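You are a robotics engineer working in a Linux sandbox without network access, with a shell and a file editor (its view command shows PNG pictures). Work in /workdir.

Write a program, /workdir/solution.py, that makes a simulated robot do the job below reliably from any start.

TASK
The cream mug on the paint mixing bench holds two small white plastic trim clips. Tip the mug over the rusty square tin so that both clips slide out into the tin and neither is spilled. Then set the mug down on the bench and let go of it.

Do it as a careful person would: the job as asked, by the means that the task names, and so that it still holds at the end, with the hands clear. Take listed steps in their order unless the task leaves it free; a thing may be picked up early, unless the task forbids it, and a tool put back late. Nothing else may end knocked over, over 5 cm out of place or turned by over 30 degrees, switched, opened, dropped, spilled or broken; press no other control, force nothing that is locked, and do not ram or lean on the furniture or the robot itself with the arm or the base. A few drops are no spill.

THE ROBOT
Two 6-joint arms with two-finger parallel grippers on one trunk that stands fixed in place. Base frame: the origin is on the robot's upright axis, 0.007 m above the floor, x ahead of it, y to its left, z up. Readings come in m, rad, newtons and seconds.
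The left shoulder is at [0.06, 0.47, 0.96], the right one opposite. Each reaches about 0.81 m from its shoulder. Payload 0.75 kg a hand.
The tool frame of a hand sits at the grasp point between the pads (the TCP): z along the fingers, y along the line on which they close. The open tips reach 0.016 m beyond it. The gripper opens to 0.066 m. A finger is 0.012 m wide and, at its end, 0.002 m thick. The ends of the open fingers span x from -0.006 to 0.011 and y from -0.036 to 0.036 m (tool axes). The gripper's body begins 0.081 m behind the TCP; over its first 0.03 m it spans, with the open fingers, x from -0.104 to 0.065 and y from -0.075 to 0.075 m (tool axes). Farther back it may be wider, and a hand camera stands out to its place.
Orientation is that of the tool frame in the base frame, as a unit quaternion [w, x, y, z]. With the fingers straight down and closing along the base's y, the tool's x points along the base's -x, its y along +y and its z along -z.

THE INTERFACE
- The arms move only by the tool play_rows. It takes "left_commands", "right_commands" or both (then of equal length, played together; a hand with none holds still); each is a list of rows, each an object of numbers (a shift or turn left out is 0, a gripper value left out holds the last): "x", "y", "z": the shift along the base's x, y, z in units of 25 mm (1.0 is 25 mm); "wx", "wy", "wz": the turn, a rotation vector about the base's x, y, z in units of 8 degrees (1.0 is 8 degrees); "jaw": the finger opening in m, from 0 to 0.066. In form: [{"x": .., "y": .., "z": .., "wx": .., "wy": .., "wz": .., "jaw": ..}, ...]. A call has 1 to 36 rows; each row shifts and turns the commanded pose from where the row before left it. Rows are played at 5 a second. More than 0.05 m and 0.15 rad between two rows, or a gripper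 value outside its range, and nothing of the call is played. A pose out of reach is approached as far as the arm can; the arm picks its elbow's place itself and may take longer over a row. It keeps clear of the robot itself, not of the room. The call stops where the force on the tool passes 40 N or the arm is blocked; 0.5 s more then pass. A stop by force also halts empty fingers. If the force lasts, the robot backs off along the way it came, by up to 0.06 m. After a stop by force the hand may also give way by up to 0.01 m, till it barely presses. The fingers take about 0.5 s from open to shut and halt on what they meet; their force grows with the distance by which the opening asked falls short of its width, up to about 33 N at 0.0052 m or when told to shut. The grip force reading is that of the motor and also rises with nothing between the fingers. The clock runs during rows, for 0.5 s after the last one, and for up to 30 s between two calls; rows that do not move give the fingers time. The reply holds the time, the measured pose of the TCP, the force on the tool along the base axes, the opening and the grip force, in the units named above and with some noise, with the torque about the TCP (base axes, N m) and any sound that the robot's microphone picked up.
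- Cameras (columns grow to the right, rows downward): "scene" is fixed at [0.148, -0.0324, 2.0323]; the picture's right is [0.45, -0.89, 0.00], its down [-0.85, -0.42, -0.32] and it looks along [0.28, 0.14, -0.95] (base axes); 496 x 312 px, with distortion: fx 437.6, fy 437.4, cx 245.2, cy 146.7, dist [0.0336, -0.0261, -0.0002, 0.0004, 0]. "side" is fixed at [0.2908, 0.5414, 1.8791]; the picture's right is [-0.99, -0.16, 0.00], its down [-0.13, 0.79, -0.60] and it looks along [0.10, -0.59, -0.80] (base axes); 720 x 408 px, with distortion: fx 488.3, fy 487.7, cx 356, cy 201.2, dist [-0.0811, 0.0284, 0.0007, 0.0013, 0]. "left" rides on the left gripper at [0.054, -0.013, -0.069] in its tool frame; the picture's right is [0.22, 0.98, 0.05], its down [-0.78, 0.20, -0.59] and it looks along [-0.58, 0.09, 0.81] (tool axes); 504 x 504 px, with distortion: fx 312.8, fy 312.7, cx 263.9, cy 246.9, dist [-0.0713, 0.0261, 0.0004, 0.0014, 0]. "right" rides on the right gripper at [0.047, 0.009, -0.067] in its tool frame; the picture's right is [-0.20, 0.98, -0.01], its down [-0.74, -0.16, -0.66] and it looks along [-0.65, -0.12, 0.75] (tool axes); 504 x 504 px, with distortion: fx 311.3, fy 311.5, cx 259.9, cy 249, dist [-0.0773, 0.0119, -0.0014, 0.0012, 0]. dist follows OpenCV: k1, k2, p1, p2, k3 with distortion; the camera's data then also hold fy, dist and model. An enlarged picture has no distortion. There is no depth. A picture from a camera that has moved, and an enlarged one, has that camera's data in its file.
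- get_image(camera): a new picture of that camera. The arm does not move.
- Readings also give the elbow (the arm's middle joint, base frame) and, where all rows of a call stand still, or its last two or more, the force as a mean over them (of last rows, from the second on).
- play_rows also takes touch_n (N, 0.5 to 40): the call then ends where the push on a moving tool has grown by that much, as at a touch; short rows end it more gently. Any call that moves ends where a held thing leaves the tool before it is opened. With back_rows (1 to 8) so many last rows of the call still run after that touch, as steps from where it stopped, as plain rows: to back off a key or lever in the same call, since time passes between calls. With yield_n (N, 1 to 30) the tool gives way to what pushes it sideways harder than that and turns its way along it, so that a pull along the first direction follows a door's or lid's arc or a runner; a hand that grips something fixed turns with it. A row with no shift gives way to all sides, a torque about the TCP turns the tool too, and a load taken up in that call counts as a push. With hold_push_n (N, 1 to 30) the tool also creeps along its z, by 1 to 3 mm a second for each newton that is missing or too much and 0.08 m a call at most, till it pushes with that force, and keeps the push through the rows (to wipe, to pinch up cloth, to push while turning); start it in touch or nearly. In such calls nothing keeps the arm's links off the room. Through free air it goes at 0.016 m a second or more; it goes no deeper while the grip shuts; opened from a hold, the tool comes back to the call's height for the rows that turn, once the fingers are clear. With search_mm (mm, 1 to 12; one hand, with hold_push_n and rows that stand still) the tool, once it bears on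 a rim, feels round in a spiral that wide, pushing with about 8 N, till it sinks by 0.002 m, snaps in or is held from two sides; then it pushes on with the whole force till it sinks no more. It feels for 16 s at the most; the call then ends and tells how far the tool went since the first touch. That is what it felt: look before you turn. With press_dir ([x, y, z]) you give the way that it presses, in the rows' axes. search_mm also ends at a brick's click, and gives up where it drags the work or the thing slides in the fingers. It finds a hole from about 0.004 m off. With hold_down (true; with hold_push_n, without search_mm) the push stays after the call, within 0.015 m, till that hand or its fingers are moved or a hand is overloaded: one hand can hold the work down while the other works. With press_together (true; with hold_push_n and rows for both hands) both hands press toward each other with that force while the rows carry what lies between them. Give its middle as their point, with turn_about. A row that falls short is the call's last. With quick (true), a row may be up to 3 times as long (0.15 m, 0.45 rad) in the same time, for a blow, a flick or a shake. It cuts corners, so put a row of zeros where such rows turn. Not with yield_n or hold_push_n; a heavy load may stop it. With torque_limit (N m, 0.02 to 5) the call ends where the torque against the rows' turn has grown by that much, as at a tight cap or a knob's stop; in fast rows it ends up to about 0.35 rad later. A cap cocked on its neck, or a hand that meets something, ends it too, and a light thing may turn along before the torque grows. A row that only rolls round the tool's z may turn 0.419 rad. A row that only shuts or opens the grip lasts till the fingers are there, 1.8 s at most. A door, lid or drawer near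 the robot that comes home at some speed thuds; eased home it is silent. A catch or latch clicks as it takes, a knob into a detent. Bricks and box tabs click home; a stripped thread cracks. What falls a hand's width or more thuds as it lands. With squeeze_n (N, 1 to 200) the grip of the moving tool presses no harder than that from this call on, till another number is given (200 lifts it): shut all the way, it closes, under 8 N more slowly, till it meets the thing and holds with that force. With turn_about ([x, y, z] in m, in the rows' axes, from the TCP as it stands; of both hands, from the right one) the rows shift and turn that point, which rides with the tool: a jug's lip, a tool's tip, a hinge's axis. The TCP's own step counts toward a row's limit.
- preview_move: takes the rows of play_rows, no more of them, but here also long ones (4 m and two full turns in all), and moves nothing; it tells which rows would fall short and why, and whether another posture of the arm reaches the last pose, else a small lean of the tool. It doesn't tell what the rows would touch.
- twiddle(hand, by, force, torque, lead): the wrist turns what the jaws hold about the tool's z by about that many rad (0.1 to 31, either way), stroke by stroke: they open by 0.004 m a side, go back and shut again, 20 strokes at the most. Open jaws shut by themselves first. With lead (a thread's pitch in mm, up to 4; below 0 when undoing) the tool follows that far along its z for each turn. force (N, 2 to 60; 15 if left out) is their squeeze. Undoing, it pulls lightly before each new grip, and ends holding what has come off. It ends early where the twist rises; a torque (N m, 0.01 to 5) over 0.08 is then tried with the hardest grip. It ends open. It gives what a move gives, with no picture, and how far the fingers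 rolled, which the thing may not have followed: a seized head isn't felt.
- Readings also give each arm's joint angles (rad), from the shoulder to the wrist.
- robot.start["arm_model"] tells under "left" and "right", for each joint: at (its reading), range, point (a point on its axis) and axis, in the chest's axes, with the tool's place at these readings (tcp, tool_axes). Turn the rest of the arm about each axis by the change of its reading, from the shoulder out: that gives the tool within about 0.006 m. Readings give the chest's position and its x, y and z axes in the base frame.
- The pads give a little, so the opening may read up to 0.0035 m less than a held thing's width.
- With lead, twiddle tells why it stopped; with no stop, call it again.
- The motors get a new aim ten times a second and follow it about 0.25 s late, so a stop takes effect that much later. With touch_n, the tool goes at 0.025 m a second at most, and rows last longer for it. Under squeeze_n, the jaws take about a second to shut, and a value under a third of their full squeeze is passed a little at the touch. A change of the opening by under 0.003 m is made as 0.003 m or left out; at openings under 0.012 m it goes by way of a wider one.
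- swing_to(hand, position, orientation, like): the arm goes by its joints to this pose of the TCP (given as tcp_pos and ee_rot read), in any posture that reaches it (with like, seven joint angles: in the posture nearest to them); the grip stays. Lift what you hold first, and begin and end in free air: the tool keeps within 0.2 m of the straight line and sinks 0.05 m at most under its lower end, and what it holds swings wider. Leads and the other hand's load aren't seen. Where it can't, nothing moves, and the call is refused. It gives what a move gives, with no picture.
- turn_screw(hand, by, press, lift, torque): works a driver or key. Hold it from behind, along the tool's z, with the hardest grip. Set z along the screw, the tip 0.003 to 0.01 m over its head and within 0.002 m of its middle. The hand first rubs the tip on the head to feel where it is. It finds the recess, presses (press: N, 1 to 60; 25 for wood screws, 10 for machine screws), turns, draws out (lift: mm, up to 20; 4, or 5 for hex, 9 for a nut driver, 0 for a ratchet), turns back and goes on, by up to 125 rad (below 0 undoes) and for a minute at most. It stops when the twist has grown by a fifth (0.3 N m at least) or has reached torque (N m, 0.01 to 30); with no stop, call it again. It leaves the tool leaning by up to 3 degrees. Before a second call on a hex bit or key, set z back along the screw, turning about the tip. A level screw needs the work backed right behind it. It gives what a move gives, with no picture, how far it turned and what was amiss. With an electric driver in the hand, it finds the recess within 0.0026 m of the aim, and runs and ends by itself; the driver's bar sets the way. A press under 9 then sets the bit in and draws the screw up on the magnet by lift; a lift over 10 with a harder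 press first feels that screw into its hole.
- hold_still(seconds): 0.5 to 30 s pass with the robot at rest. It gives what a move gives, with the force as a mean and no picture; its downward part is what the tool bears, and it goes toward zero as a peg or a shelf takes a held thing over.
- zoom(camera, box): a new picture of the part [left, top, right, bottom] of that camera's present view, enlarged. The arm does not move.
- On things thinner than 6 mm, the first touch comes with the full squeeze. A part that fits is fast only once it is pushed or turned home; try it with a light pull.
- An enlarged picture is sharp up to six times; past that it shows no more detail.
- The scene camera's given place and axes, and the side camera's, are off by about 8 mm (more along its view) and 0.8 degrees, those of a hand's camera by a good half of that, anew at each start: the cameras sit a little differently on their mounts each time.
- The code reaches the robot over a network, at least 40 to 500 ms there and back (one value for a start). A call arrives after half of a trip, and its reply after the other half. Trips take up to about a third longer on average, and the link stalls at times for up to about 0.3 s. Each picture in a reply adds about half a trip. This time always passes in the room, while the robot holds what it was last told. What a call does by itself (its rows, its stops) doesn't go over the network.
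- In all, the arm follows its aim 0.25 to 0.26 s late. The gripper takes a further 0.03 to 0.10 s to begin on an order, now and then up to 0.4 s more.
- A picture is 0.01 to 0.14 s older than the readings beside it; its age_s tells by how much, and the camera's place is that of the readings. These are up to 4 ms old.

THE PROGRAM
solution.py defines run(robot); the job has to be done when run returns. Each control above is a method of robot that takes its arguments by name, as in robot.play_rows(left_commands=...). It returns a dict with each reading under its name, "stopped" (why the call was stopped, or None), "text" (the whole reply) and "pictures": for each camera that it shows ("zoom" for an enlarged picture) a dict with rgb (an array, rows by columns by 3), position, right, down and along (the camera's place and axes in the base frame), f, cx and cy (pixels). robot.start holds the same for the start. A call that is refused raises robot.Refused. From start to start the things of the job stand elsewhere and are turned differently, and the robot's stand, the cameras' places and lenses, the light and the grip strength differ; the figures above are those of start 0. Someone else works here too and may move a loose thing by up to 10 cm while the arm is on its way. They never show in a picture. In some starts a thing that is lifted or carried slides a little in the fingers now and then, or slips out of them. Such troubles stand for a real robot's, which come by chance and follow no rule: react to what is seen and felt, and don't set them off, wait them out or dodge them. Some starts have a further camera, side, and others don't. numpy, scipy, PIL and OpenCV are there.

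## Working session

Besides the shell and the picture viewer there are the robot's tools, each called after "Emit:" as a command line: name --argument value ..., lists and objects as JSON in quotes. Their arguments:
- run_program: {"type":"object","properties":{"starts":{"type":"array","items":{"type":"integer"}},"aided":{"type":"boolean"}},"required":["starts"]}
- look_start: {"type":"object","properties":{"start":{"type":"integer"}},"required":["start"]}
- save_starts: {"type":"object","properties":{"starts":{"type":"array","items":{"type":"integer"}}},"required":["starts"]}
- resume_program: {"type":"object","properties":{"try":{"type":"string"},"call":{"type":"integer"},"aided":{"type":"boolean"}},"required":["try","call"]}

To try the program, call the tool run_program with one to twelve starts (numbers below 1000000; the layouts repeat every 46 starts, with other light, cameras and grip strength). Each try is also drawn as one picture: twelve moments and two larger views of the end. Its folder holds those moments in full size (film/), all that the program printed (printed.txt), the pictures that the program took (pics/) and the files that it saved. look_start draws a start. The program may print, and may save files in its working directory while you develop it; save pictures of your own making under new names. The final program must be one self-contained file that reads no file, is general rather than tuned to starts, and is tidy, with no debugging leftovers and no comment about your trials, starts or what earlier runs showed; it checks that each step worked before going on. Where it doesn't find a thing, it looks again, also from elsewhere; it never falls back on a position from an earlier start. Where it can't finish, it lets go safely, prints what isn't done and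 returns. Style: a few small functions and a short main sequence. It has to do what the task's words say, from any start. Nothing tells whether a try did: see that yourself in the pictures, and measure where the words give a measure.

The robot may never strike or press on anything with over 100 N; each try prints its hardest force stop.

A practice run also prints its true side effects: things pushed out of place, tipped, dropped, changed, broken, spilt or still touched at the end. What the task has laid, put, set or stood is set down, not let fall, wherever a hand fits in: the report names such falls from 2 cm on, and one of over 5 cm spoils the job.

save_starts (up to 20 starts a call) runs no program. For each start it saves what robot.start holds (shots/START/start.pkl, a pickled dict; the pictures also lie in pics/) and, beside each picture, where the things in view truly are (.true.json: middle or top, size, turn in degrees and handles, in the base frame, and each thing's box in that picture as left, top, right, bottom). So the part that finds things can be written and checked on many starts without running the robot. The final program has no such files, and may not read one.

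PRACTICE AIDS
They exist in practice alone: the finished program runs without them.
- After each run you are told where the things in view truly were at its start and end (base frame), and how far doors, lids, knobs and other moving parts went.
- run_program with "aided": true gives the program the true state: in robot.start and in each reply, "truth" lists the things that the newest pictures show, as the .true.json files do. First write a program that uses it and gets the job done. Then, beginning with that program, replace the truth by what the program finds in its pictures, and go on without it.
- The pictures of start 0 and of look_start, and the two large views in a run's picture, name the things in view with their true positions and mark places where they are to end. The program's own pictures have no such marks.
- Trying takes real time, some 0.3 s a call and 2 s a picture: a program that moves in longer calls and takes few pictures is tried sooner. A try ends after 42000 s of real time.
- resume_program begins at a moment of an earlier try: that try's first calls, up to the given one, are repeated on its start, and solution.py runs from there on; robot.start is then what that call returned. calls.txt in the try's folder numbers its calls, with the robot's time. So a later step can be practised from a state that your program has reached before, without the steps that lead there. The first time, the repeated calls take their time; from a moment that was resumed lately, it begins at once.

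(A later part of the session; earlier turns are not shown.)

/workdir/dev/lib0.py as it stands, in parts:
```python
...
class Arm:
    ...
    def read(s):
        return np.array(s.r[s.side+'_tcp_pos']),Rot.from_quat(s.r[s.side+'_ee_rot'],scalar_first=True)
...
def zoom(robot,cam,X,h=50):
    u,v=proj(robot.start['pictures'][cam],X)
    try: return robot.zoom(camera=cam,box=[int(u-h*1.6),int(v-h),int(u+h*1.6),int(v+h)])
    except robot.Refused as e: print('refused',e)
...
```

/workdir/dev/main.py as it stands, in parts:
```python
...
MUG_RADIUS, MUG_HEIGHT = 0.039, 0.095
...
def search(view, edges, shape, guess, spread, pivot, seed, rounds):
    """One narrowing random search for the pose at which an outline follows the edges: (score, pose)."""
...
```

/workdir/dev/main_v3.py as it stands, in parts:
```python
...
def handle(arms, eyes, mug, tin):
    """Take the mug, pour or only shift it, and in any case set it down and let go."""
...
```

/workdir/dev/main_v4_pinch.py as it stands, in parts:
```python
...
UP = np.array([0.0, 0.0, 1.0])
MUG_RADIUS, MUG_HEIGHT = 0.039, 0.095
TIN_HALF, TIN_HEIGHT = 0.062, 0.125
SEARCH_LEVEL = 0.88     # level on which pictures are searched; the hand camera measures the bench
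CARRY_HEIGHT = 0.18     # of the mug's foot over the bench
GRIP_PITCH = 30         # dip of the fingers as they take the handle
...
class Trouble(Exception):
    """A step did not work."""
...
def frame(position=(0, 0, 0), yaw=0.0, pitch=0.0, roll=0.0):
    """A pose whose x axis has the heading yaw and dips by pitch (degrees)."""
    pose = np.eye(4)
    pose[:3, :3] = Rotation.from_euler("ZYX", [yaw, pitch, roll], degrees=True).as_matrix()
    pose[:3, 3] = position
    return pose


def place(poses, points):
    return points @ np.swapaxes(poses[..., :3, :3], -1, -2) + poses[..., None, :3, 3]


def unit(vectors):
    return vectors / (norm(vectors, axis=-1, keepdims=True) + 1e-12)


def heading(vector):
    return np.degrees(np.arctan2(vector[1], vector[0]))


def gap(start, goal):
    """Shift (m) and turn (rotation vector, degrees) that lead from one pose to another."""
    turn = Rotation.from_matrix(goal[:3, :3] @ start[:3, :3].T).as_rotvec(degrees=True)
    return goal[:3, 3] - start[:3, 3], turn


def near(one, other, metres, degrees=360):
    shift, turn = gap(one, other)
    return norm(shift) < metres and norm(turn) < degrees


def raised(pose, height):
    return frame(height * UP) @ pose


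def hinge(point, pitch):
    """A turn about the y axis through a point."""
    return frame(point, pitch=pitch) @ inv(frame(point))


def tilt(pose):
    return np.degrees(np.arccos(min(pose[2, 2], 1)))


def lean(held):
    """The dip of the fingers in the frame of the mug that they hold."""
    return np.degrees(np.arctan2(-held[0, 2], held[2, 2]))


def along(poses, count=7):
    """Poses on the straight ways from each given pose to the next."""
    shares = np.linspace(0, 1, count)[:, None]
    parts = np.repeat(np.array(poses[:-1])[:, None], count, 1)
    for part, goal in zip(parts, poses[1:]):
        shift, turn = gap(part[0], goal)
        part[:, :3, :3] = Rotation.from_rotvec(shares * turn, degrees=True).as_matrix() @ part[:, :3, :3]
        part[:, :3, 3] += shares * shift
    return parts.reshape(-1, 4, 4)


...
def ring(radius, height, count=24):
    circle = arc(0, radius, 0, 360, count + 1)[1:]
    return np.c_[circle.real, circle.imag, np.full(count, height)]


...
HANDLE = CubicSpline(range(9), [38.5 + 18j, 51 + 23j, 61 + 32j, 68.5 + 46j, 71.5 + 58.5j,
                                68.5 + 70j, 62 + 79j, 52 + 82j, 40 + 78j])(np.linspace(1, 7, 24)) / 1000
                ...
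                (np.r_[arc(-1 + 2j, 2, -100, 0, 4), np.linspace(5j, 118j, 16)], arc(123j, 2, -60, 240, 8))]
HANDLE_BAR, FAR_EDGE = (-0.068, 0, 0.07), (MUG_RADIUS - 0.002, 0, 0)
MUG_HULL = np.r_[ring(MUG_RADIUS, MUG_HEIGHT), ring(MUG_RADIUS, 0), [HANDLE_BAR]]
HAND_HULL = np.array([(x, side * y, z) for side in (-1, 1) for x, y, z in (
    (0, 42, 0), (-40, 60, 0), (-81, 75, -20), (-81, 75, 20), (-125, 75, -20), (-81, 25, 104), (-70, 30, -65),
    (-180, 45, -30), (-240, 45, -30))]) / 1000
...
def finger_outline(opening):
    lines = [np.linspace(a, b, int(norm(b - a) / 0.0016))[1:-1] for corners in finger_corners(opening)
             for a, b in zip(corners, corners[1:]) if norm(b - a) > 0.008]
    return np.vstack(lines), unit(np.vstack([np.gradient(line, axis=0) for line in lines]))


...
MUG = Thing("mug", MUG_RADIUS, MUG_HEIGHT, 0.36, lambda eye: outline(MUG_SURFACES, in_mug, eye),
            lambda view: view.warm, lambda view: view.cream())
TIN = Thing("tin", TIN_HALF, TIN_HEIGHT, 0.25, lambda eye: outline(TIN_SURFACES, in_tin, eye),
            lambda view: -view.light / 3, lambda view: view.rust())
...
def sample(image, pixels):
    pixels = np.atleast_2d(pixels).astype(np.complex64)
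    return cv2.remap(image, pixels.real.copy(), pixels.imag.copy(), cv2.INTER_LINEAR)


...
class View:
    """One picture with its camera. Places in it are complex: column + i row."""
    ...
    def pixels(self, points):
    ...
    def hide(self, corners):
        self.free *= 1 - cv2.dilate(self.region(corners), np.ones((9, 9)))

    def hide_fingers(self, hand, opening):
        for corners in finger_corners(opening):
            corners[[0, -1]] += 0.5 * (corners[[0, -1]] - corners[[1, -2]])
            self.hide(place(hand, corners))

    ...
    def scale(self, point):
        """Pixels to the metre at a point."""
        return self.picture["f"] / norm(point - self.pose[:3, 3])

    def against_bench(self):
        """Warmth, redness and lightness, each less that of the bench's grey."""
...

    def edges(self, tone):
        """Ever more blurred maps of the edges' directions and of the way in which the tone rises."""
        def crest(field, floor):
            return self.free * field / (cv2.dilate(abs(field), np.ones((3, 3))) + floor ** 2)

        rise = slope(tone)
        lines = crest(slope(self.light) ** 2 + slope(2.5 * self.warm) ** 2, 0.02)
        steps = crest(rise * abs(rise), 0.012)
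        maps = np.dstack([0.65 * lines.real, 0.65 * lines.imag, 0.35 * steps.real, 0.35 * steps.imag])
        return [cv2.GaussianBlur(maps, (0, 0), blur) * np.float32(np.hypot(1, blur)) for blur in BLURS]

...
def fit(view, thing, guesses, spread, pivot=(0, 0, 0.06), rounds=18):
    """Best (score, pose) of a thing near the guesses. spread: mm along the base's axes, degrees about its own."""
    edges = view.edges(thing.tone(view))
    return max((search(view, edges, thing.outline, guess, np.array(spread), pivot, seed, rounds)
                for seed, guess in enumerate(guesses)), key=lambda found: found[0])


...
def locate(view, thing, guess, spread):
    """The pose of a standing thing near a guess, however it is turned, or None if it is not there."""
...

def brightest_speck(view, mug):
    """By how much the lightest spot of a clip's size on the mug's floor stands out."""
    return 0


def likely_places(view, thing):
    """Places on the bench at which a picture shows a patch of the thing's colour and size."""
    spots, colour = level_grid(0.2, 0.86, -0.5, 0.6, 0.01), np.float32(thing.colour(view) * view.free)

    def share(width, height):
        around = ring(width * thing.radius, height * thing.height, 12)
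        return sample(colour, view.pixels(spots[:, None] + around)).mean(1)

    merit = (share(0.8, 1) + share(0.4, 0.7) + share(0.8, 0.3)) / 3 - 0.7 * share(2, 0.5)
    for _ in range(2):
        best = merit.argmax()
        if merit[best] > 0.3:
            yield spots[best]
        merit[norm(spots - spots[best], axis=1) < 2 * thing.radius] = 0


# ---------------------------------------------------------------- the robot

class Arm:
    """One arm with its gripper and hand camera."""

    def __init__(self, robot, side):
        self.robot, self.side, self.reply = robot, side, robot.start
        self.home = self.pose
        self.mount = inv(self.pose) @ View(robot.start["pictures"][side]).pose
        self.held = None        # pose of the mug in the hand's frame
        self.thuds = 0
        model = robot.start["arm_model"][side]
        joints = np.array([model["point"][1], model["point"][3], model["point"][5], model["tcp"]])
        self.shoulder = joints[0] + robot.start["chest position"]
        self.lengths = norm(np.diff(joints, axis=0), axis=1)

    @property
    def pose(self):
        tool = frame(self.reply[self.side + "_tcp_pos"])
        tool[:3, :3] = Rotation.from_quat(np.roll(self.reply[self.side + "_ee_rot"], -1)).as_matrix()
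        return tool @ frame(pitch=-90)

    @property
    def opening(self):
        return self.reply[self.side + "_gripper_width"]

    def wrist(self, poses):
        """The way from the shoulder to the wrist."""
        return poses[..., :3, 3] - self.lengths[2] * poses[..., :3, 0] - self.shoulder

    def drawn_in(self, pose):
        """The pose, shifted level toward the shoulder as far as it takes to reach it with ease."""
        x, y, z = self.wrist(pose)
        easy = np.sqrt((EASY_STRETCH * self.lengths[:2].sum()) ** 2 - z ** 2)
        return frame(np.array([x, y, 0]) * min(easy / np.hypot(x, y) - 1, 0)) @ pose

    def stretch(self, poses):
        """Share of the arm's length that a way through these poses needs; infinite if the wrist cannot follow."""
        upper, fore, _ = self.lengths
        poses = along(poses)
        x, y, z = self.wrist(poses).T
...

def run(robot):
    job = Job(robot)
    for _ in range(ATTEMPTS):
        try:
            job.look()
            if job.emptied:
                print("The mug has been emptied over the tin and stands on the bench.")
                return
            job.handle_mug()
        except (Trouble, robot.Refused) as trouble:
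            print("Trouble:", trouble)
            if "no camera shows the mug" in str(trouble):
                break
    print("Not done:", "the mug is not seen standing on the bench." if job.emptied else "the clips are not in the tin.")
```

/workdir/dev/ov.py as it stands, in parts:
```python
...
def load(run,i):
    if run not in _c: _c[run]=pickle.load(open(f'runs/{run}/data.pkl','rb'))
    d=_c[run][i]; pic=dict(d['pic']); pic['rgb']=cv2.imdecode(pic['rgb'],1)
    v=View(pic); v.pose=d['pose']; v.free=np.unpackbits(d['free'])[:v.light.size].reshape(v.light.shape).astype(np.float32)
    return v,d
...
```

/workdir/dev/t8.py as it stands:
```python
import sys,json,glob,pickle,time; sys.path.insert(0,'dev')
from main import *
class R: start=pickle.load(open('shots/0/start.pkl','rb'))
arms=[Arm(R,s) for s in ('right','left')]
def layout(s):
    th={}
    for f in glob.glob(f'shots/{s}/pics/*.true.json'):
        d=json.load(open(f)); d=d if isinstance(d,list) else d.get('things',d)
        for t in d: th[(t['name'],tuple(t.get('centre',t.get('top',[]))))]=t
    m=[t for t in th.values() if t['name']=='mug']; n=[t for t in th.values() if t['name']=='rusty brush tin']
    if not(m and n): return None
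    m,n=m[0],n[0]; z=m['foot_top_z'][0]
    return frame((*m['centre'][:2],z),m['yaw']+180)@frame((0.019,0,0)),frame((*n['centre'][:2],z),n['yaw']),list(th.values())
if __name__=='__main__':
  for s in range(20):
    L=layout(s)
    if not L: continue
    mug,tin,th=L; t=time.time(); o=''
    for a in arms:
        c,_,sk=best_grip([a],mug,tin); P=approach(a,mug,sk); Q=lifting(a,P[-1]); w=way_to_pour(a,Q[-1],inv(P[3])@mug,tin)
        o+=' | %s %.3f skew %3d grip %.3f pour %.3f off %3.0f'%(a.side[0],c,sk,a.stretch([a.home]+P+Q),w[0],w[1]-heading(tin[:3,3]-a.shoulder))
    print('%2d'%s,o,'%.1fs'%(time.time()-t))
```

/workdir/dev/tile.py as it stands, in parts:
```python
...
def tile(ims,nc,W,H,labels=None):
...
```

View /workdir/view/cups.png

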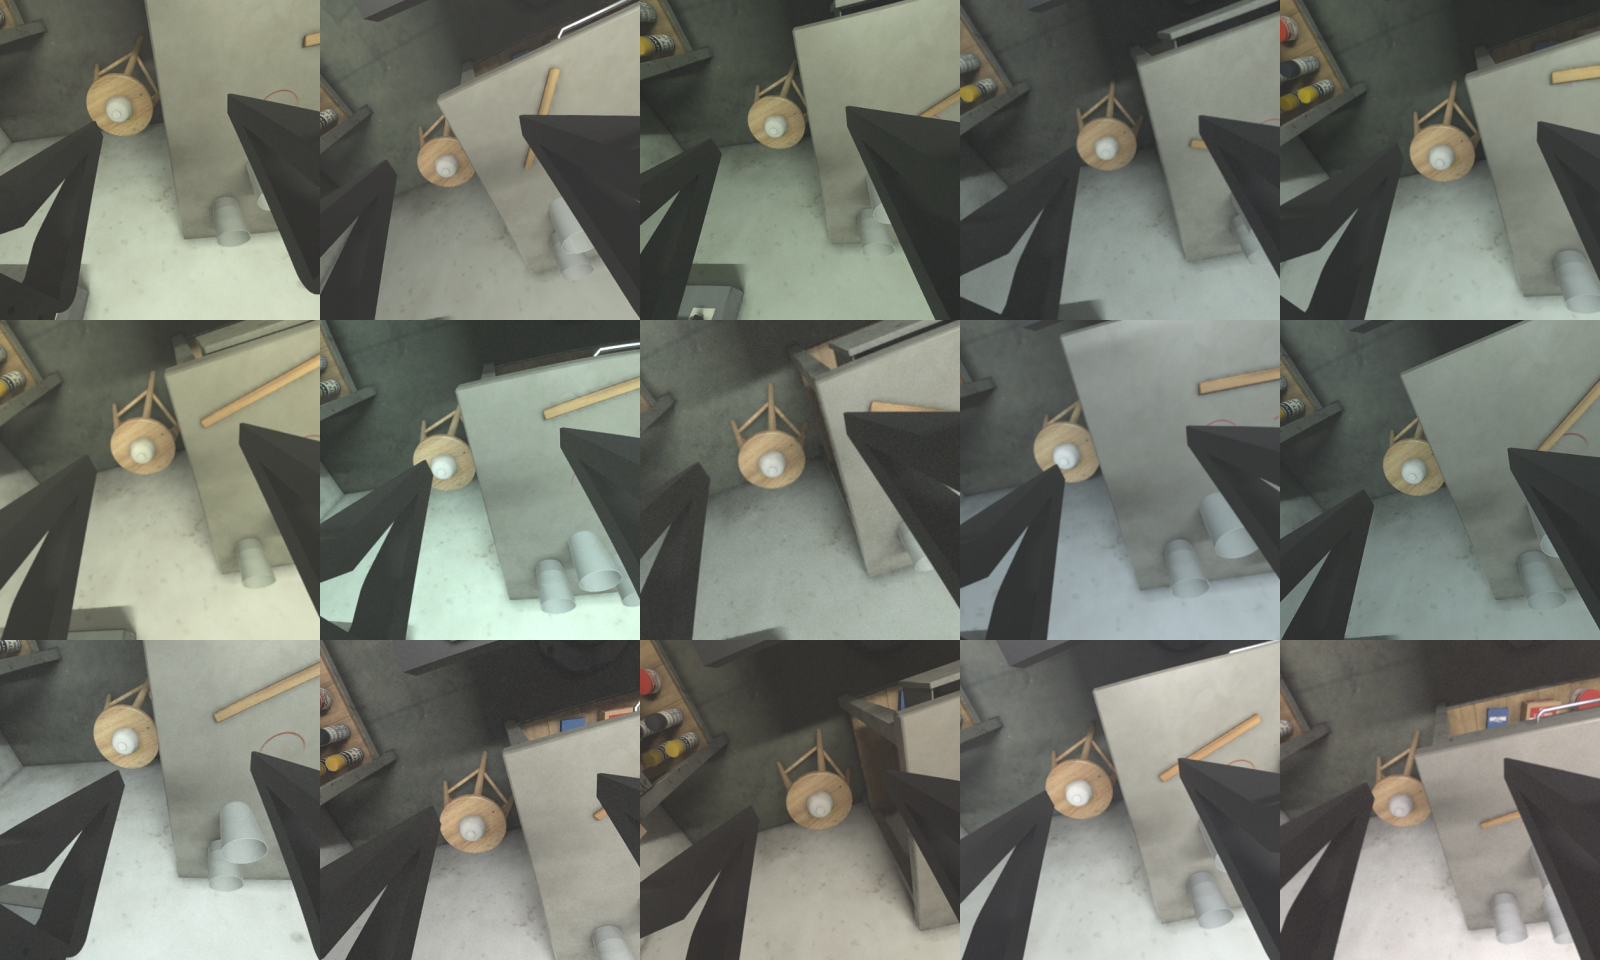

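```bash
cd /workdir && python3 - <<'E'
s=open('dev/main_v4_pinch.py').read()
head=s[:s.index("# ---------------------------------------------------------------- the robot")]
a=head.index("CARRY_HEIGHT ="); b=head.index("BLURS =")
head=head[:a]+'''CARRY_HEIGHT = 0.255    # of the handle over the bench: the mug clears the tin however it hangs
GRIP_PITCH = 22         # dip of the fingers as they take the handle
CARRY_PITCH = -5        # and as they carry the mug, which then cannot slide off them
LANDING_PITCH = 16      # and as they set it down: the least that keeps the hand off the bench
HOOK_SKEWS = (62, 69, 76, 83, 90)   # angles between fingers and handle: one finger through the loop
PINCH_SKEWS = (0, -12, 12)          # and one finger on each side of it
EASY_STRETCH = 0.88     # share of an arm's length up to which it moves well
OPEN, AJAR = 0.066, 0.024
CLIPS = 2
ATTEMPTS = 9
'''+head[b:]
a=head.index("def lean(held)"); b=head.index("def along(")
head=head[:a]+head[b:]
a=head.index("def brightest_speck"); b=head.index("def likely_places")
head=head[:a]+head[b:]
head=head.replace("HANDLE_BAR, FAR_EDGE = (-0.068, 0, 0.07), (MUG_RADIUS - 0.002, 0, 0)","HANDLE_BAR, LOOP, FAR_EDGE = (-0.0695, 0, 0.057), (-0.049, 0, 0.059), (MUG_RADIUS - 0.002, 0, 0)")
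head=head.replace('''    def edges(self, tone):''','''    def bare(self):
        """Mask of what looks like the bench's top or a red stain on it."""
        warm, red, light = self.against_bench()
        return np.float32(((abs(warm) < 0.15) | (red > 0.8 * abs(warm))) & (light > -0.9))

    def edges(self, tone):''')
rest='''# ---------------------------------------------------------------- the robot

class Arm:
    """One arm with its gripper and hand camera."""

    def __init__(self, robot, side):
        self.robot, self.side, self.reply = robot, side, robot.start
        self.sense = 1 if side == "right" else -1
        self.home = self.pose
        self.mount = inv(self.pose) @ View(robot.start["pictures"][side]).pose
        self.slide = None       # degrees by which a hooked mug has slid round in the fingers
        self.thuds = 0
        model = robot.start["arm_model"][side]
        joints = np.array([model["point"][1], model["point"][3], model["point"][5], model["tcp"]])
        self.shoulder = joints[0] + robot.start["chest position"]
        self.lengths = norm(np.diff(joints, axis=0), axis=1)

    @property
    def pose(self):
        tool = frame(self.reply[self.side + "_tcp_pos"])
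        tool[:3, :3] = Rotation.from_quat(np.roll(self.reply[self.side + "_ee_rot"], -1)).as_matrix()
        return tool @ frame(pitch=-90)

    @property
    def opening(self):
        return self.reply[self.side + "_gripper_width"]

    @property
    def mug(self):
        return self.pose @ inv(self.seat(self.slide))

    def seat(self, slide):
        """The hand's pose in the frame of a mug that it has hooked: the pads lie flat on the handle."""
        bar = np.interp(slide, np.angle(np.gradient(HANDLE) / 1j, deg=True), HANDLE)
        return frame((-bar.real, 0.014 * self.sense, bar.imag), 87 * self.sense, roll=-slide * self.sense)

    def wrist(self, poses):
        """The way from the shoulder to the wrist."""
        return poses[..., :3, 3] - self.lengths[2] * poses[..., :3, 0] - self.shoulder

    def drawn_in(self, pose):
        """The pose, shifted level toward the shoulder as far as it takes to reach it with ease."""
        x, y, z = self.wrist(pose)
        easy = np.sqrt((EASY_STRETCH * self.lengths[:2].sum()) ** 2 - z ** 2)
        return frame(np.array([x, y, 0]) * min(easy / np.hypot(x, y) - 1, 0)) @ pose

    def stretch(self, poses):
        """Share of the arm's length that a way through these poses needs; infinite if the wrist cannot follow."""
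        upper, fore, _ = self.lengths
        poses = along(poses)
        x, y, z = self.wrist(poses).T
        span = norm([x, y, z], axis=0)
        bend = np.arccos(np.clip((span ** 2 + fore ** 2 - upper ** 2) / (2 * span * fore), -1, 1))
        forearm = Rotation.from_euler("ZY", np.c_[np.arctan2(y, x), bend - np.arcsin(z / span)])
        twist, nod, roll = (forearm.inv() * Rotation.from_matrix(poses[:, :3, :3])).as_euler("XYX", True).T
        winding = abs(np.unwrap([twist, roll], period=360)).max()
        if winding > 163 or nod.min() < 12 or nod.max() > 120 or span.min() < 0.18:
            return np.inf
        return max(span.max() / (upper + fore), EASY_STRETCH)

    def play(self, rows):
        """Play rows and tell whether they ran to their end."""
        for first in range(0, len(rows), 36):
            self.reply = self.robot.play_rows(**{self.side + "_commands": rows[first:first + 36]})
            self.thuds += self.reply["text"].count("thud")
            if self.slide is not None and self.opening < 0.003:
                self.slide = None
                raise Trouble("the mug is not in the fingers")
            if self.reply["stopped"]:
                return False
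        return True

    def shift(self, shift, turn=np.zeros(3), pace=1.0):
        count = int(max(norm(shift) / 0.025, norm(turn) / 7) / pace) + 1
        values = np.r_[shift / 0.025, turn / 8] / count
        return self.play([dict(zip(("x", "y", "z", "wx", "wy", "wz"), values.tolist()))] * count)

    def move(self, goal, within=0.01, pace=1.0):
        """Go to a pose, making up for what the soft joints fall short."""
        stops, extra = int(not self.shift(*gap(self.pose, goal), pace)), np.zeros(3)
        for _ in range(10):
            shift, turn = gap(self.pose, goal)
            turn *= norm(turn) > 4
            if norm(shift) < within and not turn.any() or stops > 3 or norm(extra) > 0.06:
                break
            if self.shift(shift, turn, pace / 2):
                extra += shift * (norm(shift) < 0.06)
            else:
                stops, extra = stops + 1, np.zeros(3)
        if not near(self.pose, goal, 2 * within + 0.004, 10):
            raise Trouble(f"the {self.side} hand did not get to its goal")

    def jaw(self, opening):
        steps = np.linspace(self.opening, opening, 6)[1:].clip(0, OPEN)
        self.play([{"jaw": step} for step in steps.tolist()] + [{}] * 3)

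    def view(self, picture=None):
        """A picture of the hand camera, new unless given, with the fingers masked."""
        view = View(picture or self.robot.get_image(camera=self.side)["pictures"][self.side])
        view.pose = self.pose @ self.mount
        view.hide_fingers(self.pose, self.opening)
        return view

    def find_own_fingers(self):
        """Correct the camera's place on the hand by where it sees the open fingers."""
        view, lines = self.view(), finger_outline(self.opening)
        view.free[:] = 1
        fingers = TIN._replace(name="fingers", outline=lambda eye: lines)
        score, hand = fit(view, fingers, [self.pose] * 3, (5, 5, 5, 0, 0, 0))
        if score > 0.45:
            self.mount = inv(hand) @ view.pose

    def sink(self, goal):
        """Go down to a pose in ever smaller steps; tell whether the hand got near it before it was held up."""
        stalls = 0
        while stalls < 4 and self.pose[2, 3] > goal[2, 3]:
            before, (shift, turn) = self.pose[2, 3], gap(self.pose, goal)
            self.shift(np.r_[shift[:2] / 2, np.clip(shift[2] / 2, -0.012, -0.004)], turn / 2, 0.5)
            stalls = stalls + 1 if before - self.pose[2, 3] < 0.0012 else 0
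        return self.pose[2, 3] < goal[2, 3] + 0.012

    def retire(self):
        """Let go, draw the fingers back and go home over the top of everything."""
        self.slide = None
        self.jaw(max(self.opening, AJAR))
        self.shift(0.005 * UP - 0.075 * self.pose[:3, 0], pace=0.5)
        x, y, z = self.pose[:3, 3]
        above = frame((x, y, max(z, SEARCH_LEVEL + 0.21)), heading(self.pose[:3, 0]), 60)
        self.move(self.drawn_in(above), 0.02)
        self.jaw(OPEN)
        self.move(self.home, 0.03)


class Eyes:
    """Finds things with the fixed cameras and, where they fail, with the camera of an idle hand."""

    def __init__(self, robot, arms):
        self.robot, self.arms = robot, arms
        self.fixed = [name for name in ("scene", "side") if name in robot.start["pictures"]]

    def cameras(self, spot, busy=None):
        """The cameras that may show a spot; an idle hand turns toward it when its turn comes."""
        yield from self.fixed
        for side, arm in self.arms.items():
            if arm is not busy:
                way = spot - arm.home[:3, 3]
                dip = np.degrees(np.arcsin(-unit(way)[2]))
                arm.move(frame(arm.home[:3, 3], heading(way), np.clip(dip + 20, 35, 90)), 0.03)
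                yield side

    def view(self, camera, picture=None):
        """A picture of a camera, new unless given."""
        if camera in self.arms:
            return self.arms[camera].view(picture)
        return View(picture or self.robot.get_image(camera=camera)["pictures"][camera])

    def close_up(self, camera, centre, radius):
        """An enlarged view of a ball round centre, or None if that is out of the picture."""
        whole = self.view(camera, self.robot.start["pictures"][camera])
        middle, (rows, columns) = whole.pixels(centre), whole.light.shape
        if not (0 < middle.real < columns and 0 < middle.imag < rows):
            return None
        half = max(whole.scale(centre) * radius, rows / 12)
        box = np.clip(np.tile([middle.real, middle.imag], 2) + half * np.array([-1, -1, 1, 1]), 0, [columns, rows] * 2)
        return self.view(camera, self.robot.zoom(camera=camera, box=box.astype(int).tolist())["pictures"]["zoom"])

    def recognise(self, camera, whole, thing):
        """The pose of a thing standing on the bench as one camera sees it, or None."""
        slack = (10, 3, 3) if camera in self.arms else (4, 0, 0)
        for spot in likely_places(whole, thing):
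            _, rough = fit(whole, thing, [frame(spot, yaw) for yaw in (0, 120, 240)], (18, 18, *slack, 20), rounds=8)
            view = self.close_up(camera, rough[:3, 3] + thing.height / 2 * UP, thing.radius + 0.08)
            pose = view and locate(view, thing, rough, (5, 5, *slack, 10))
            if pose is not None:
                return pose
        return None

    def find(self, things, busy=None):
        """Poses of things on the bench, all from the same camera if one shows them all."""
        known = [None] * len(things)
        for camera in self.cameras(np.array([0.5, 0, SEARCH_LEVEL]), busy):
            whole = self.view(camera)
            seen = [self.recognise(camera, whole, thing) for thing in things]
            if all(pose is not None for pose in seen):
                return seen
            known = [new if old is None else old for old, new in zip(known, seen)]
        for thing, pose in zip(things, known):
            if pose is None:
                raise Trouble(f"no camera shows the {thing.name} standing on the bench")
        return known

    def litter(self, mug, spots):
        """For each spot, the share of the mug's way there that no fixed camera shows to be bare."""
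        ways = np.linspace(mug[:3, 3], spots, 6, axis=1)[:, :, None] + ring(MUG_RADIUS + 0.015, 0)
        shares = []
        for view in map(self.view, self.fixed):
            view.hide(place(mug, MUG_HULL * 1.2))
            bare = np.maximum(view.bare(), 1 - view.free)
            shares.append(sample(bare, view.pixels(ways.reshape(len(spots), -1, 3))))
        return 1 - np.max(shares, 0).mean(1)

    def sightings(self, arm):
        """Views of the hooked mug, each with the mug's pose in it. They tell the arm how far the mug has slid."""
        for camera in self.cameras(arm.pose[:3, 3], arm):
            view = self.close_up(camera, arm.pose[:3, 3] - 0.06 * UP, 0.19)
            if view:
                slides = [arm.slide] * 2 + list(range(-60, 61, 20))
                guesses = [arm.pose @ inv(arm.seat(slide)) for slide in slides]
                score, seen = fit(view, MUG, guesses, (14, 14, 3, 4, 7, 6), LOOP)
                if score > 0.3:
                    _, across, up = arm.pose[:3, :3].T @ seen[:3, 2]
                    arm.slide = heading((up, -across * arm.sense))
                    yield view, seen

    def see_grip(self, arm):
        """Find out how the hooked mug hangs; tell whether a camera showed it."""
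        return any(self.sightings(arm))

    def tin_under_mug(self, arm, tin):
        """The tin's pose as the arm reckons it, from a picture of both the tin and the hooked mug, or None."""
        for view, seen in self.sightings(arm):
            view.hide(place(seen, MUG_HULL))
            view.hide(place(seen @ arm.seat(arm.slide), HAND_HULL))
            under = locate(view, TIN, tin, (20, 20, 3, 0, 0, 10))
            if under is not None:
                under[:3, 3] += (place(arm.mug, MUG_HULL) - place(seen, MUG_HULL)).mean(0)
                return raised(under, tin[2, 3] - under[2, 3])
        return None


# ---------------------------------------------------------------- planning

def approach(arm, mug, skew):
    """Hand poses that lead from above to the grip on the handle's bar."""
    bar = mug @ frame(HANDLE_BAR, skew)
    nearer = [bar @ frame(pitch=GRIP_PITCH) @ frame((depth, 0, 0)) for depth in (-0.06, -0.03, 0.012)]
    return [arm.drawn_in(bar @ frame((-0.08, 0, 0.13), pitch=GRIP_PITCH + 28))] + nearer


def lifting(arm, mug, skew):
    """Hand poses that raise the mug to its carrying height, while it settles square to the fingers."""
    bar, yaw = place(mug, np.array(HANDLE_BAR) * [1, 1, 0])[0], heading(mug[:3, 0]) + (skew + 87 * arm.sense) / 2
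    return [frame(bar + 0.13 * UP, yaw, CARRY_PITCH), arm.drawn_in(frame(bar + CARRY_HEIGHT * UP, yaw, CARRY_PITCH))]


def tipping(arm, tin, yaw, angle, slide=0):
    """The hand's pose when the mug hangs over the tin, tipped away from its handle by this angle at least."""
    loop = frame(tin[:3, 3] + CARRY_HEIGHT * UP, yaw, CARRY_PITCH) @ frame((0, 0.006 * arm.sense, 0), -87 * arm.sense)
    return loop @ frame(pitch=max(angle, slide)) @ inv(frame(LOOP)) @ arm.seat(slide)


def landing(arm, spot, slide=0):
    """Hand poses from the mug's first touch to its rest. One that has slid far rolls upright over its far edge."""
    swing = max(slide - 15, 0)
    poses = []
    for angle in np.linspace(swing, 0, 1 + int(np.ceil(swing / 10))):
        mug = spot @ frame(roll=-arm.sense * max(LANDING_PITCH - angle, 0)) @ hinge(FAR_EDGE, angle)
        poses.append(raised(mug, spot[2, 3] - place(mug, MUG_HULL)[:, 2].min()) @ arm.seat(slide - swing + angle))
    return poses


def pouring_yaw(arm, tin):
    """The heading of the fingers over the tin that suits an arm best: (stretch, yaw)."""
    yaws = heading(tin[:3, 3] - arm.shoulder) + arm.sense * np.array([35, 28, 22, 17, 13, 45, 55])
    return min(((arm.stretch([tipping(arm, tin, yaw, angle) for angle in (0, 75, 150)]), yaw) for yaw in yaws),
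               key=lambda way: way[0])


def landing_spot(arm, point, slide):
    """The mug standing at a point, turned so that the arm can set it down there."""
    spots = [frame(point, arm.sense * yaw) for yaw in range(-25, 30, 5)]
    return min(spots, key=lambda spot: round(
        arm.stretch(lifting(arm, spot, 87 * arm.sense)[::-1] + landing(arm, spot, slide)), 1))


def strain(arm, poses, tin):
    """How near an arm gets to its limits and to the tin on a way from its home."""
    hull = place(inv(tin) @ along(poses), HAND_HULL)
    room = np.maximum(abs(hull[..., :2]).max(-1) - TIN_HALF, hull[..., 2] - TIN_HEIGHT).min()
    return arm.stretch([arm.home] + poses) - EASY_STRETCH + 200 * max(0.03 - room, 0) ** 2


def best_hook(arms, mug, tin):
    """The easiest way to hook the mug and pour: (strain, arm, skew)."""
    ways = []
    for arm in arms.values():
        pouring = pouring_yaw(arm, tin)[0] - EASY_STRETCH
        for skew in arm.sense * np.array(HOOK_SKEWS):
            taking = strain(arm, approach(arm, mug, skew) + lifting(arm, mug, skew), tin)
            ways.append((max(taking, pouring) + abs(abs(skew) - 69) / 5000, arm, skew))
    return min(ways, key=lambda way: way[0])


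def best_pinch(arms, mug, tin, spot):
    """The easiest way to pinch the handle and shift the mug to a spot: (strain, arm, skew)."""
    return min(((strain(arm, approach(arm, mug, skew) + approach(arm, spot, skew)[::-1], tin) + abs(skew) / 2000,
                 arm, skew) for arm in arms.values() for skew in PINCH_SKEWS), key=lambda way: way[0])


def plan(arms, eyes, mug, tin):
    """(arm, skew, spot). Where no arm gets at both things well, the mug is first shifted to a better spot."""
    best = (*best_hook(arms, mug, tin), None)
    if best[0] > 0.035:
        points = place(mug, np.mgrid[-0.09:0.01:0.03, -0.15:0.22:0.03, 0:1].reshape(3, -1).T)
        tolls = 0.03 + 0.1 * norm(points - mug[:3, 3], axis=1) + eyes.litter(mug, points)
        for index, turn in product(np.argsort(tolls), (0, -15, 15, -30, 30)):
            if tolls[index] < best[0]:
                spot = frame(points[index], heading(mug[:3, 0]) + turn)
                shifting, arm, skew = best_pinch(arms, mug, tin, spot)
                total = tolls[index] + shifting + best_hook(arms, spot, tin)[0]
                if total < best[0] and abs(inv(tin) @ spot)[:2, 3].max() > TIN_HALF + MUG_RADIUS + 0.025:
                    best = total, arm, skew, spot
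    if best[0] > 0.3:
        raise Trouble("the mug or the tin is out of reach")
    return best[1:]


# ---------------------------------------------------------------- the job

class Job:
    """The steps of the job, with what is known of the things so far."""

    def __init__(self, robot):
        self.arms = {side: Arm(robot, side) for side in ("right", "left")}
        self.eyes = Eyes(robot, self.arms)
        self.mug = self.tin = self.arm = self.skew = None
        self.emptied = False

    def look(self):
        self.mug, self.tin = self.eyes.find([MUG, TIN])

    def take(self):
        """Close in on the handle, looking again after each step, and grip it."""
        arm, mug = self.arm, self.mug
        arm.move(arm.home, 0.03)
        for step, (within, slack, opening) in enumerate(((0.01, 20, OPEN), (0.005, 12, OPEN), (0.002, 7, AJAR))):
            arm.jaw(opening)
            for look in range(3):
                arm.move(approach(arm, mug, self.skew)[step], within, 0.6 if step else 1)
                if opening == OPEN and look == 0:
                    arm.find_own_fingers()
                before, mug = mug, locate(arm.view(), MUG, mug, (slack, slack, 0.7 * slack, 2.5, 2.5, 5))
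                if mug is None or not near(before, mug, 0.003 * slack, 15):
                    raise Trouble("the mug is not where it was")
                if near(arm.pose, approach(arm, mug, self.skew)[step], 0.003 if step == 2 else 6 * within, 8):
                    break
        arm.move(approach(arm, mug, self.skew)[-1], 0.002, 0.4)
        self.tin = frame(gap(self.mug, mug)[0]) @ self.tin
        self.mug = frame((mug @ frame(HANDLE_BAR))[:3, 3], heading(mug[:3, 0])) @ inv(frame(HANDLE_BAR))
        arm.jaw(0)
        if not 0.004 < arm.opening < 0.015:
            raise Trouble("the fingers have missed the handle")

    def shift_mug(self, way):
        """Guide the pinched mug along, just clear of the bench. way: its goal in its own frame."""
        start = self.arm.pose
        goal = self.mug @ way @ inv(self.mug) @ start
        for pose in along([start, goal], 2 + int(norm(gap(start, goal)[0]) / 0.025)):
            self.arm.move(raised(pose, 0.01), 0.004, 0.4)
        self.arm.sink(raised(goal, 0.002))

    def aim(self):
        """Bring the mug over the tin, still short of spilling. Returns the heading of the fingers."""
        arm, start = self.arm, self.arm.pose
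        for _ in range(3):
            stretch, yaw = pouring_yaw(arm, self.tin)
            if stretch > 0.96:
                raise Trouble("the tin is out of this arm's reach")
            for _ in range(3):
                arm.move(tipping(arm, self.tin, yaw, 0, arm.slide))
                expected, seen = self.tin, self.eyes.tin_under_mug(arm, self.tin)
                if seen is None or not near(expected, seen, 0.05):
                    break
                self.tin = seen
                if near(expected, seen, 0.02):
                    return yaw
            arm.move(start)
            seen, = self.eyes.find([TIN], arm)
            self.tin = raised(seen, self.tin[2, 3] - seen[2, 3])
        raise Trouble("no camera shows the tin under the mug")

    def pour(self):
        """Lift the mug and tip it slowly over the tin, again and farther if need be, till both clips have landed."""
        arm = self.arm
        arm.slide = arm.thuds = 0
        for pose in lifting(arm, self.mug, self.skew):
            arm.move(pose, pace=0.6)
        for steepest in 140, 155, 165, 165:
            yaw = self.aim()
            for angle in 45, 85, 110, 125, steepest:
                arm.move(tipping(arm, self.tin, yaw, angle, arm.slide), 0.008, 0.7)
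            arm.play([{}] * 6)
            self.eyes.see_grip(arm)
            self.emptied = tilt(arm.mug) > (125 if arm.thuds >= CLIPS else 155)
            for angle in 70, 0:
                arm.move(tipping(arm, self.tin, yaw, angle, arm.slide), 0.015)
            if self.emptied:
                return
        raise Trouble("a clip stays in the mug")

    def set_down(self):
        """Lower the mug till it stands where it stood, or beside that if the tin has come too close."""
        arm, away = self.arm, gap(self.tin, self.mug)[0] * [1, 1, 0]
        point = self.mug[:3, 3] + unit(away) * max(0.145 - norm(away), 0)
        low, high = lifting(arm, landing_spot(arm, point, 15), 87 * arm.sense)
        arm.move(high, 0.015)
        for _ in range(4):
            arm.move(low, pace=0.6)
            self.eyes.see_grip(arm)
            spot, slide = landing_spot(arm, point, 15), arm.slide
            touch, *rolling = landing(arm, spot, slide)
            if arm.sink(touch):
                break
        arm.slide = None
        arm.jaw(0.014)
        for pose in rolling:
            arm.move(pose, 0.006, 0.4)
        arm.jaw(AJAR)
        arm.move(approach(arm, spot, 87 * arm.sense)[-1], 0.004, 0.4)

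    def handle_mug(self):
        """Take the mug, pour or only shift it, and whatever happens set it down and let go."""
        self.arm, self.skew, spot = plan(self.arms, self.eyes, self.mug, self.tin)
        way = None if spot is None else inv(self.mug) @ spot
        try:
            self.take()
            if way is None:
                self.pour()
            else:
                self.shift_mug(way)
        finally:
            try:
                if self.arm.slide is not None:
                    self.set_down()
            finally:
                self.arm.retire()


'''+s[s.index("def run(robot):"):]
open('dev/main.py','w').write(head+rest)
E
cat > dev/t11.py <<'E'
import sys; sys.path.insert(0,'dev')
from t8 import *
from multiprocessing import Pool
A={a.side:a for a in arms}
def one(s):
    L=layout(s)
    if not L: return ''
    class Rb:
        start=pickle.load(open(f'shots/{s}/start.pkl','rb'))
        def get_image(camera): return Rb.start
    mug,tin,th=L; t=time.time(); o='%2d'%s
    for a in arms:
        st,y=pouring_yaw(a,tin); c,_,sk=best_hook({0:a},mug,tin); o+=' %s pour %.2f off %3.0f hook %.3f sk %3d|'%(a.side[0],st,y-heading(tin[:3,3]-a.shoulder),c,sk)
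    try:
        a,sk,spot=plan(A,Eyes(Rb,A),mug,tin); o+=' %s skew %d'%(a.side,sk)
        if spot is not None:
            c,a,sk2=best_hook(A,spot,tin); o+=' %.3f spot %s yaw %.0f lit %.3f tin %.3f then %s %d %.3f'%(best_pinch(A,mug,tin,spot)[0],np.round(gap(mug,spot)[0][:2],2),heading(spot[:3,0]),Eyes(Rb,A).litter(mug,spot[None,:3,3])[0],norm(gap(spot,tin)[0]),a.side,sk2,c); mug=spot
        ls=landing_spot(a,mug[:3,3],15); o+=' land yaw %.0f %.3f'%(heading(ls[:3,0]),strain(a,approach(a,ls,87*a.sense)+landing(a,ls,15)+lifting(a,ls,87*a.sense),tin))
    except Trouble as e: o+=str(e)
    return o+' %.1fs'%(time.time()-t)
if __name__=='__main__':
    for o in Pool(2).map(one,range(20)): print(o)
E
python3 dev/t11.py
```

```text
 0 r pour 1.01 off  13 hook 0.129 sk  69| l pour 0.88 off -35 hook 1.035 sk -76| left skew 0 0.000 spot [-0.1  -0.08] yaw -6 lit 0.000 tin 0.248 then left -69 0.000 land yaw 5 0.041 3.0s
 1 r pour 0.88 off  28 hook 0.000 sk  69| l pour 0.88 off -35 hook inf sk -62| right skew 69 land yaw -25 0.000 0.0s
 2 r pour 1.28 off  13 hook 0.399 sk  76| l pour 0.88 off -35 hook 0.071 sk -62| left skew 0 0.000 spot [-0.02  0.04] yaw -0 lit 0.000 tin 0.301 then left -69 0.000 land yaw 25 0.000 0.8s
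 3 r pour 0.93 off  13 hook 0.052 sk  62| l pour 0.88 off -35 hook 1.461 sk -83| right skew 62 land yaw -25 0.200 4.0s

 5 r pour 0.88 off  28 hook 0.001 sk  76| l pour 0.88 off -35 hook 0.787 sk -90| right skew 76 land yaw -5 0.000 0.0s
 6 r pour 1.04 off  13 hook 0.159 sk  69| l pour 0.88 off -35 hook 0.676 sk -83| right skew 0 0.000 spot [-0.06  0.03] yaw 27 lit 0.000 tin 0.247 then left -62 0.002 land yaw 15 0.103 1.9s
 7 r pour 0.88 off  28 hook 0.000 sk  69| l pour 0.88 off -28 hook 0.551 sk -83| right skew 69 land yaw -15 0.000 0.0s
 8 r pour 1.08 off  13 hook 0.200 sk  69| l pour 0.88 off -35 hook 0.337 sk -62| right skew 0 0.000 spot [-0.02  0.03] yaw 6 lit 0.000 tin 0.206 then left -69 0.000 land yaw 20 0.007 0.7s
 9 r pour 0.88 off  17 hook 0.001 sk  76| l pour 0.88 off -35 hook 0.996 sk -69| right skew 76 land yaw -15 0.000 0.0s
10 r pour 0.89 off  13 hook 0.011 sk  69| l pour 0.88 off -35 hook 0.956 sk -90| right skew 69 land yaw -15 0.007 0.0s
11 r pour 0.88 off  28 hook 0.000 sk  69| l pour 0.88 off -35 hook 0.201 sk -69| right skew 69 land yaw -5 0.000 0.0s
12 r pour 1.12 off  13 hook 0.238 sk  69| l pour 0.88 off -35 hook 0.000 sk -69| left skew -69 land yaw 15 0.022 0.0s
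13 r pour 1.17 off  13 hook 0.286 sk  69| l pour 0.88 off -35 hook 0.351 sk -62| right skew 12 0.006 spot [-0.03  0.  ] yaw 14 lit 0.000 tin 0.200 then left -76 0.001 land yaw 25 0.000 2.8s
14 r pour 0.88 off  17 hook 0.000 sk  69| l pour 0.88 off -35 hook 0.701 sk -69| right skew 69 land yaw -15 0.000 0.0s
15 r pour 1.14 off  13 hook 0.259 sk  69| l pour 0.88 off -35 hook 0.198 sk -62| right skew 0 0.000 spot [-0.1   0.07] yaw -5 lit 0.000 tin 0.261 then left -62 0.001 land yaw 20 0.044 4.2s
16 r pour 0.96 off  13 hook 0.078 sk  69| l pour 0.88 off -28 hook 1.026 sk -76| right skew 69 land yaw -25 0.007 3.6s
17 r pour 0.92 off  13 hook 0.035 sk  69| l pour 0.88 off -35 hook 0.612 sk -90| right skew 69 land yaw -20 0.000 0.8s
18 r pour 0.88 off  22 hook 0.000 sk  69| l pour 0.88 off -35 hook 0.818 sk -76| right skew 69 land yaw -25 0.000 0.0s
19 r pour 1.03 off  13 hook 0.153 sk  69| l pour 0.88 off -35 hook 0.948 sk -62| left skew 0 0.005 spot [-0.1  -0.08] yaw -6 lit 0.000 tin 0.234 then left -69 0.000 land yaw 5 0.008 3.4s
```

```bash
cd /workdir && python3 - <<'E'
s=open('dev/main.py').read()
a=s.index("def landing_spot"); b=s.index("def strain")
s=s[:a]+s[b:]
s=s.replace('''def best_hook(''','''def landing_spot(arm, point, tin):
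    """The mug standing at a point, turned so that the arm can best set it down there."""
    def rating(spot):
        skew = 87 * arm.sense
        return strain(arm, approach(arm, spot, skew) + landing(arm, spot, 6) + lifting(arm, spot, skew), tin)

    return min((frame(point, arm.sense * yaw) for yaw in range(-30, 30, 5)), key=rating)


def best_hook(''')
s=s.replace('''        point = self.mug[:3, 3] + unit(away) * max(0.145 - norm(away), 0)
        low, high = lifting(arm, landing_spot(arm, point, 15), 87 * arm.sense)
''','''        spot = landing_spot(arm, self.mug[:3, 3] + unit(away) * max(0.145 - norm(away), 0), self.tin)
        low, high = lifting(arm, spot, 87 * arm.sense)
''').replace('''            spot, slide = landing_spot(arm, point, 15), arm.slide
            touch, *rolling = landing(arm, spot, slide)
''','''            touch, *rolling = landing(arm, spot, arm.slide)
''')
open('dev/main.py','w').write(s)
E
cat > dev/dbg.py <<'E'


# ---- practice logging
import pickle as _pk, time as _time, traceback as _tb
np.set_printoptions(precision=1, suppress=True, linewidth=250)
_LOG = open('log.txt', 'w'); _DATA = []; _HELD = []; _LAST = {}
def _say(*a): print(*a, file=_LOG, flush=True)
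def _six(T): return ' '.join('%.1f' % v for v in np.r_[T[:3, 3] * 1000, Rotation.from_matrix(T[:3, :3]).as_euler('ZYX', degrees=True)])
def _thing(r, n): return next((t for t in r.get('truth', []) if t['name'] == n), None)
def _enc(p): p = dict(p); p['rgb'] = cv2.imencode('.png', np.asarray(p['rgb']))[1]; return p
_fit = fit
def fit(view, thing, guesses, spread, *a, **k):
    s, p = _fit(view, thing, guesses, spread, *a, **k)
    who = _tb.extract_stack()[-2].name
    _say('  fit', len(_DATA), who, thing.name, '%.2f' % s, _six(p), '| off', _six(inv(guesses[0]) @ p))
    if who == 'sightings': _say('  SEEN %.2f T%.0f hand %s' % (s, tilt(p), _six(inv(p) @ _LAST['arm'].pose)))
    _DATA.append(dict(who=who, thing=thing.name, pic=_enc(view.picture), pose=view.pose, free=np.packbits(view.free > 0), guesses=guesses, spread=spread, k=k, score=s, found=p))
    return s, p
_play = Arm.play
def _played(self, rows):
    try: return _play(self, rows)
    finally:
        r = self.reply; m = _thing(r, 'mug')
        who = [f.name for f in _tb.extract_stack() if f.name not in ('_played', 'shift', 'move', '_moved')][-1]
        _say(r['time'], self.side[0], who, len(rows), _six(self.pose), 'w %.1f/%.0f F %.0f st %.3f j%.0f' % (self.opening * 1000, r[self.side + '_gripper_force'], norm(r[self.side + '_contact_force']), self.stretch([self.pose]*2), np.degrees(r[self.side + '_joint angles'][-1])),
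             (m['centre'], m['yaw'], m['tilt']) if m else '', 'STOP ' + r['stopped'][:70] if r['stopped'] else '', *[l for l in r['text'].split('\n') if 'sound' in l or 'heard' in l])
Arm.play = _played
_move = Arm.move
def _moved(self, *a, **k):
    _move(self, *a, **k)
    m, t = _thing(self.reply, 'mug'), _thing(self.reply, 'rusty brush tin') or _LAST.get('tin')
    _LAST['tin'] = t
    if self.slide is not None and m and t and m['tilt'] > 95:
        mug = self.mug; rim = place(mug, ring(MUG_RADIUS, MUG_HEIGHT))
        lip = rim[rim[:, 2].argmin()] + m['centre'] - place(mug, np.array([-0.019, 0, 0.0475]))[0] - t['centre'] - 0.0625 * UP
        u = unit(mug[:3, 2] * [1, 1, 0]); _say('  LIP T%d %.0f,%.0f,%.0f' % (m['tilt'], lip @ u * 1000, lip @ np.cross(UP, u) * 1000, lip[2] * 1000))
Arm.move = _moved
_sightings = Eyes.sightings
def _sighted(self, arm):
    _LAST['arm'] = arm
    if _EXTRA:
        views = {c: self.close_up(c, arm.pose[:3, 3] - 0.06 * UP, 0.19) for c in self.fixed}; views['hand'] = arm.view()
        _HELD.append(dict(views={c: (_enc(v.picture), v.pose) for c, v in views.items() if v}, hand=arm.pose, side=arm.side, opening=arm.opening, truth=_thing(arm.reply, 'mug'), slide=arm.slide))
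    return _sightings(self, arm)
Eyes.sightings = _sighted; _EXTRA = True
_run = run
def run(robot):
    try: _run(robot)
    finally: _pk.dump(_DATA, open('data.pkl', 'wb')); _pk.dump(_HELD, open('held.pkl', 'wb'))
E
cat > dev/g.py <<'E'
"""grip history and aim of runs"""
import sys,glob,re
for r in sorted(sum([glob.glob('runs/'+a+('' if 'start' in a else '*')) for a in sys.argv[1:]],[])):
    L=open(r+'/log.txt').read().split('\n'); o=''; w=''; T='?'; last=''
    for l in L:
        p=l.split()
        if not p: continue
        if p[0]=='LIP': o+=' {%s %s}'%(p[1],p[2]); continue
        if p[0]=='SEEN': o+=' %s[%s %s/%s ypr %.0f,%.0f,%.0f w%s]'%(who[:3],p[1][1:],p[2],T,*map(float,p[7:10]),w); continue
        if p[0]=='fit':
            if p[2]=='locate' and p[3]=='tin' and last: o+=' <%s>'%p[4][1:]
            continue
        try: w=p[11]; who=p[2]
        except Exception: continue
        m=re.search(r', (\d+)\)',l); T=m.group(1) if m else '?'
        if who=='jaw' and float(w.split('/')[1])>5: o+=' %sGRIP%s'%(p[1],w)
        if who!=last and who in('shift_mug','cameras'): o+=' '+who
        last=who
        if 'STOP' in l: o+=' STOP(%s:%s)'%(who,'left' if 'left the' in l else 'force' if 'force' in l else 'blocked')
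        if 'heard' in l: o+=' %s'%('!'*l.count('thud'))
    print(r[5:],o,'\n    ',open(r+'/printed.txt').read().replace('\n',' / ').replace('The mug has been emptied over the tin and stands on the bench.','OK')[:400])
E
cat dev/main.py dev/dbg.py > solution.py
```

```text
(no output)
```

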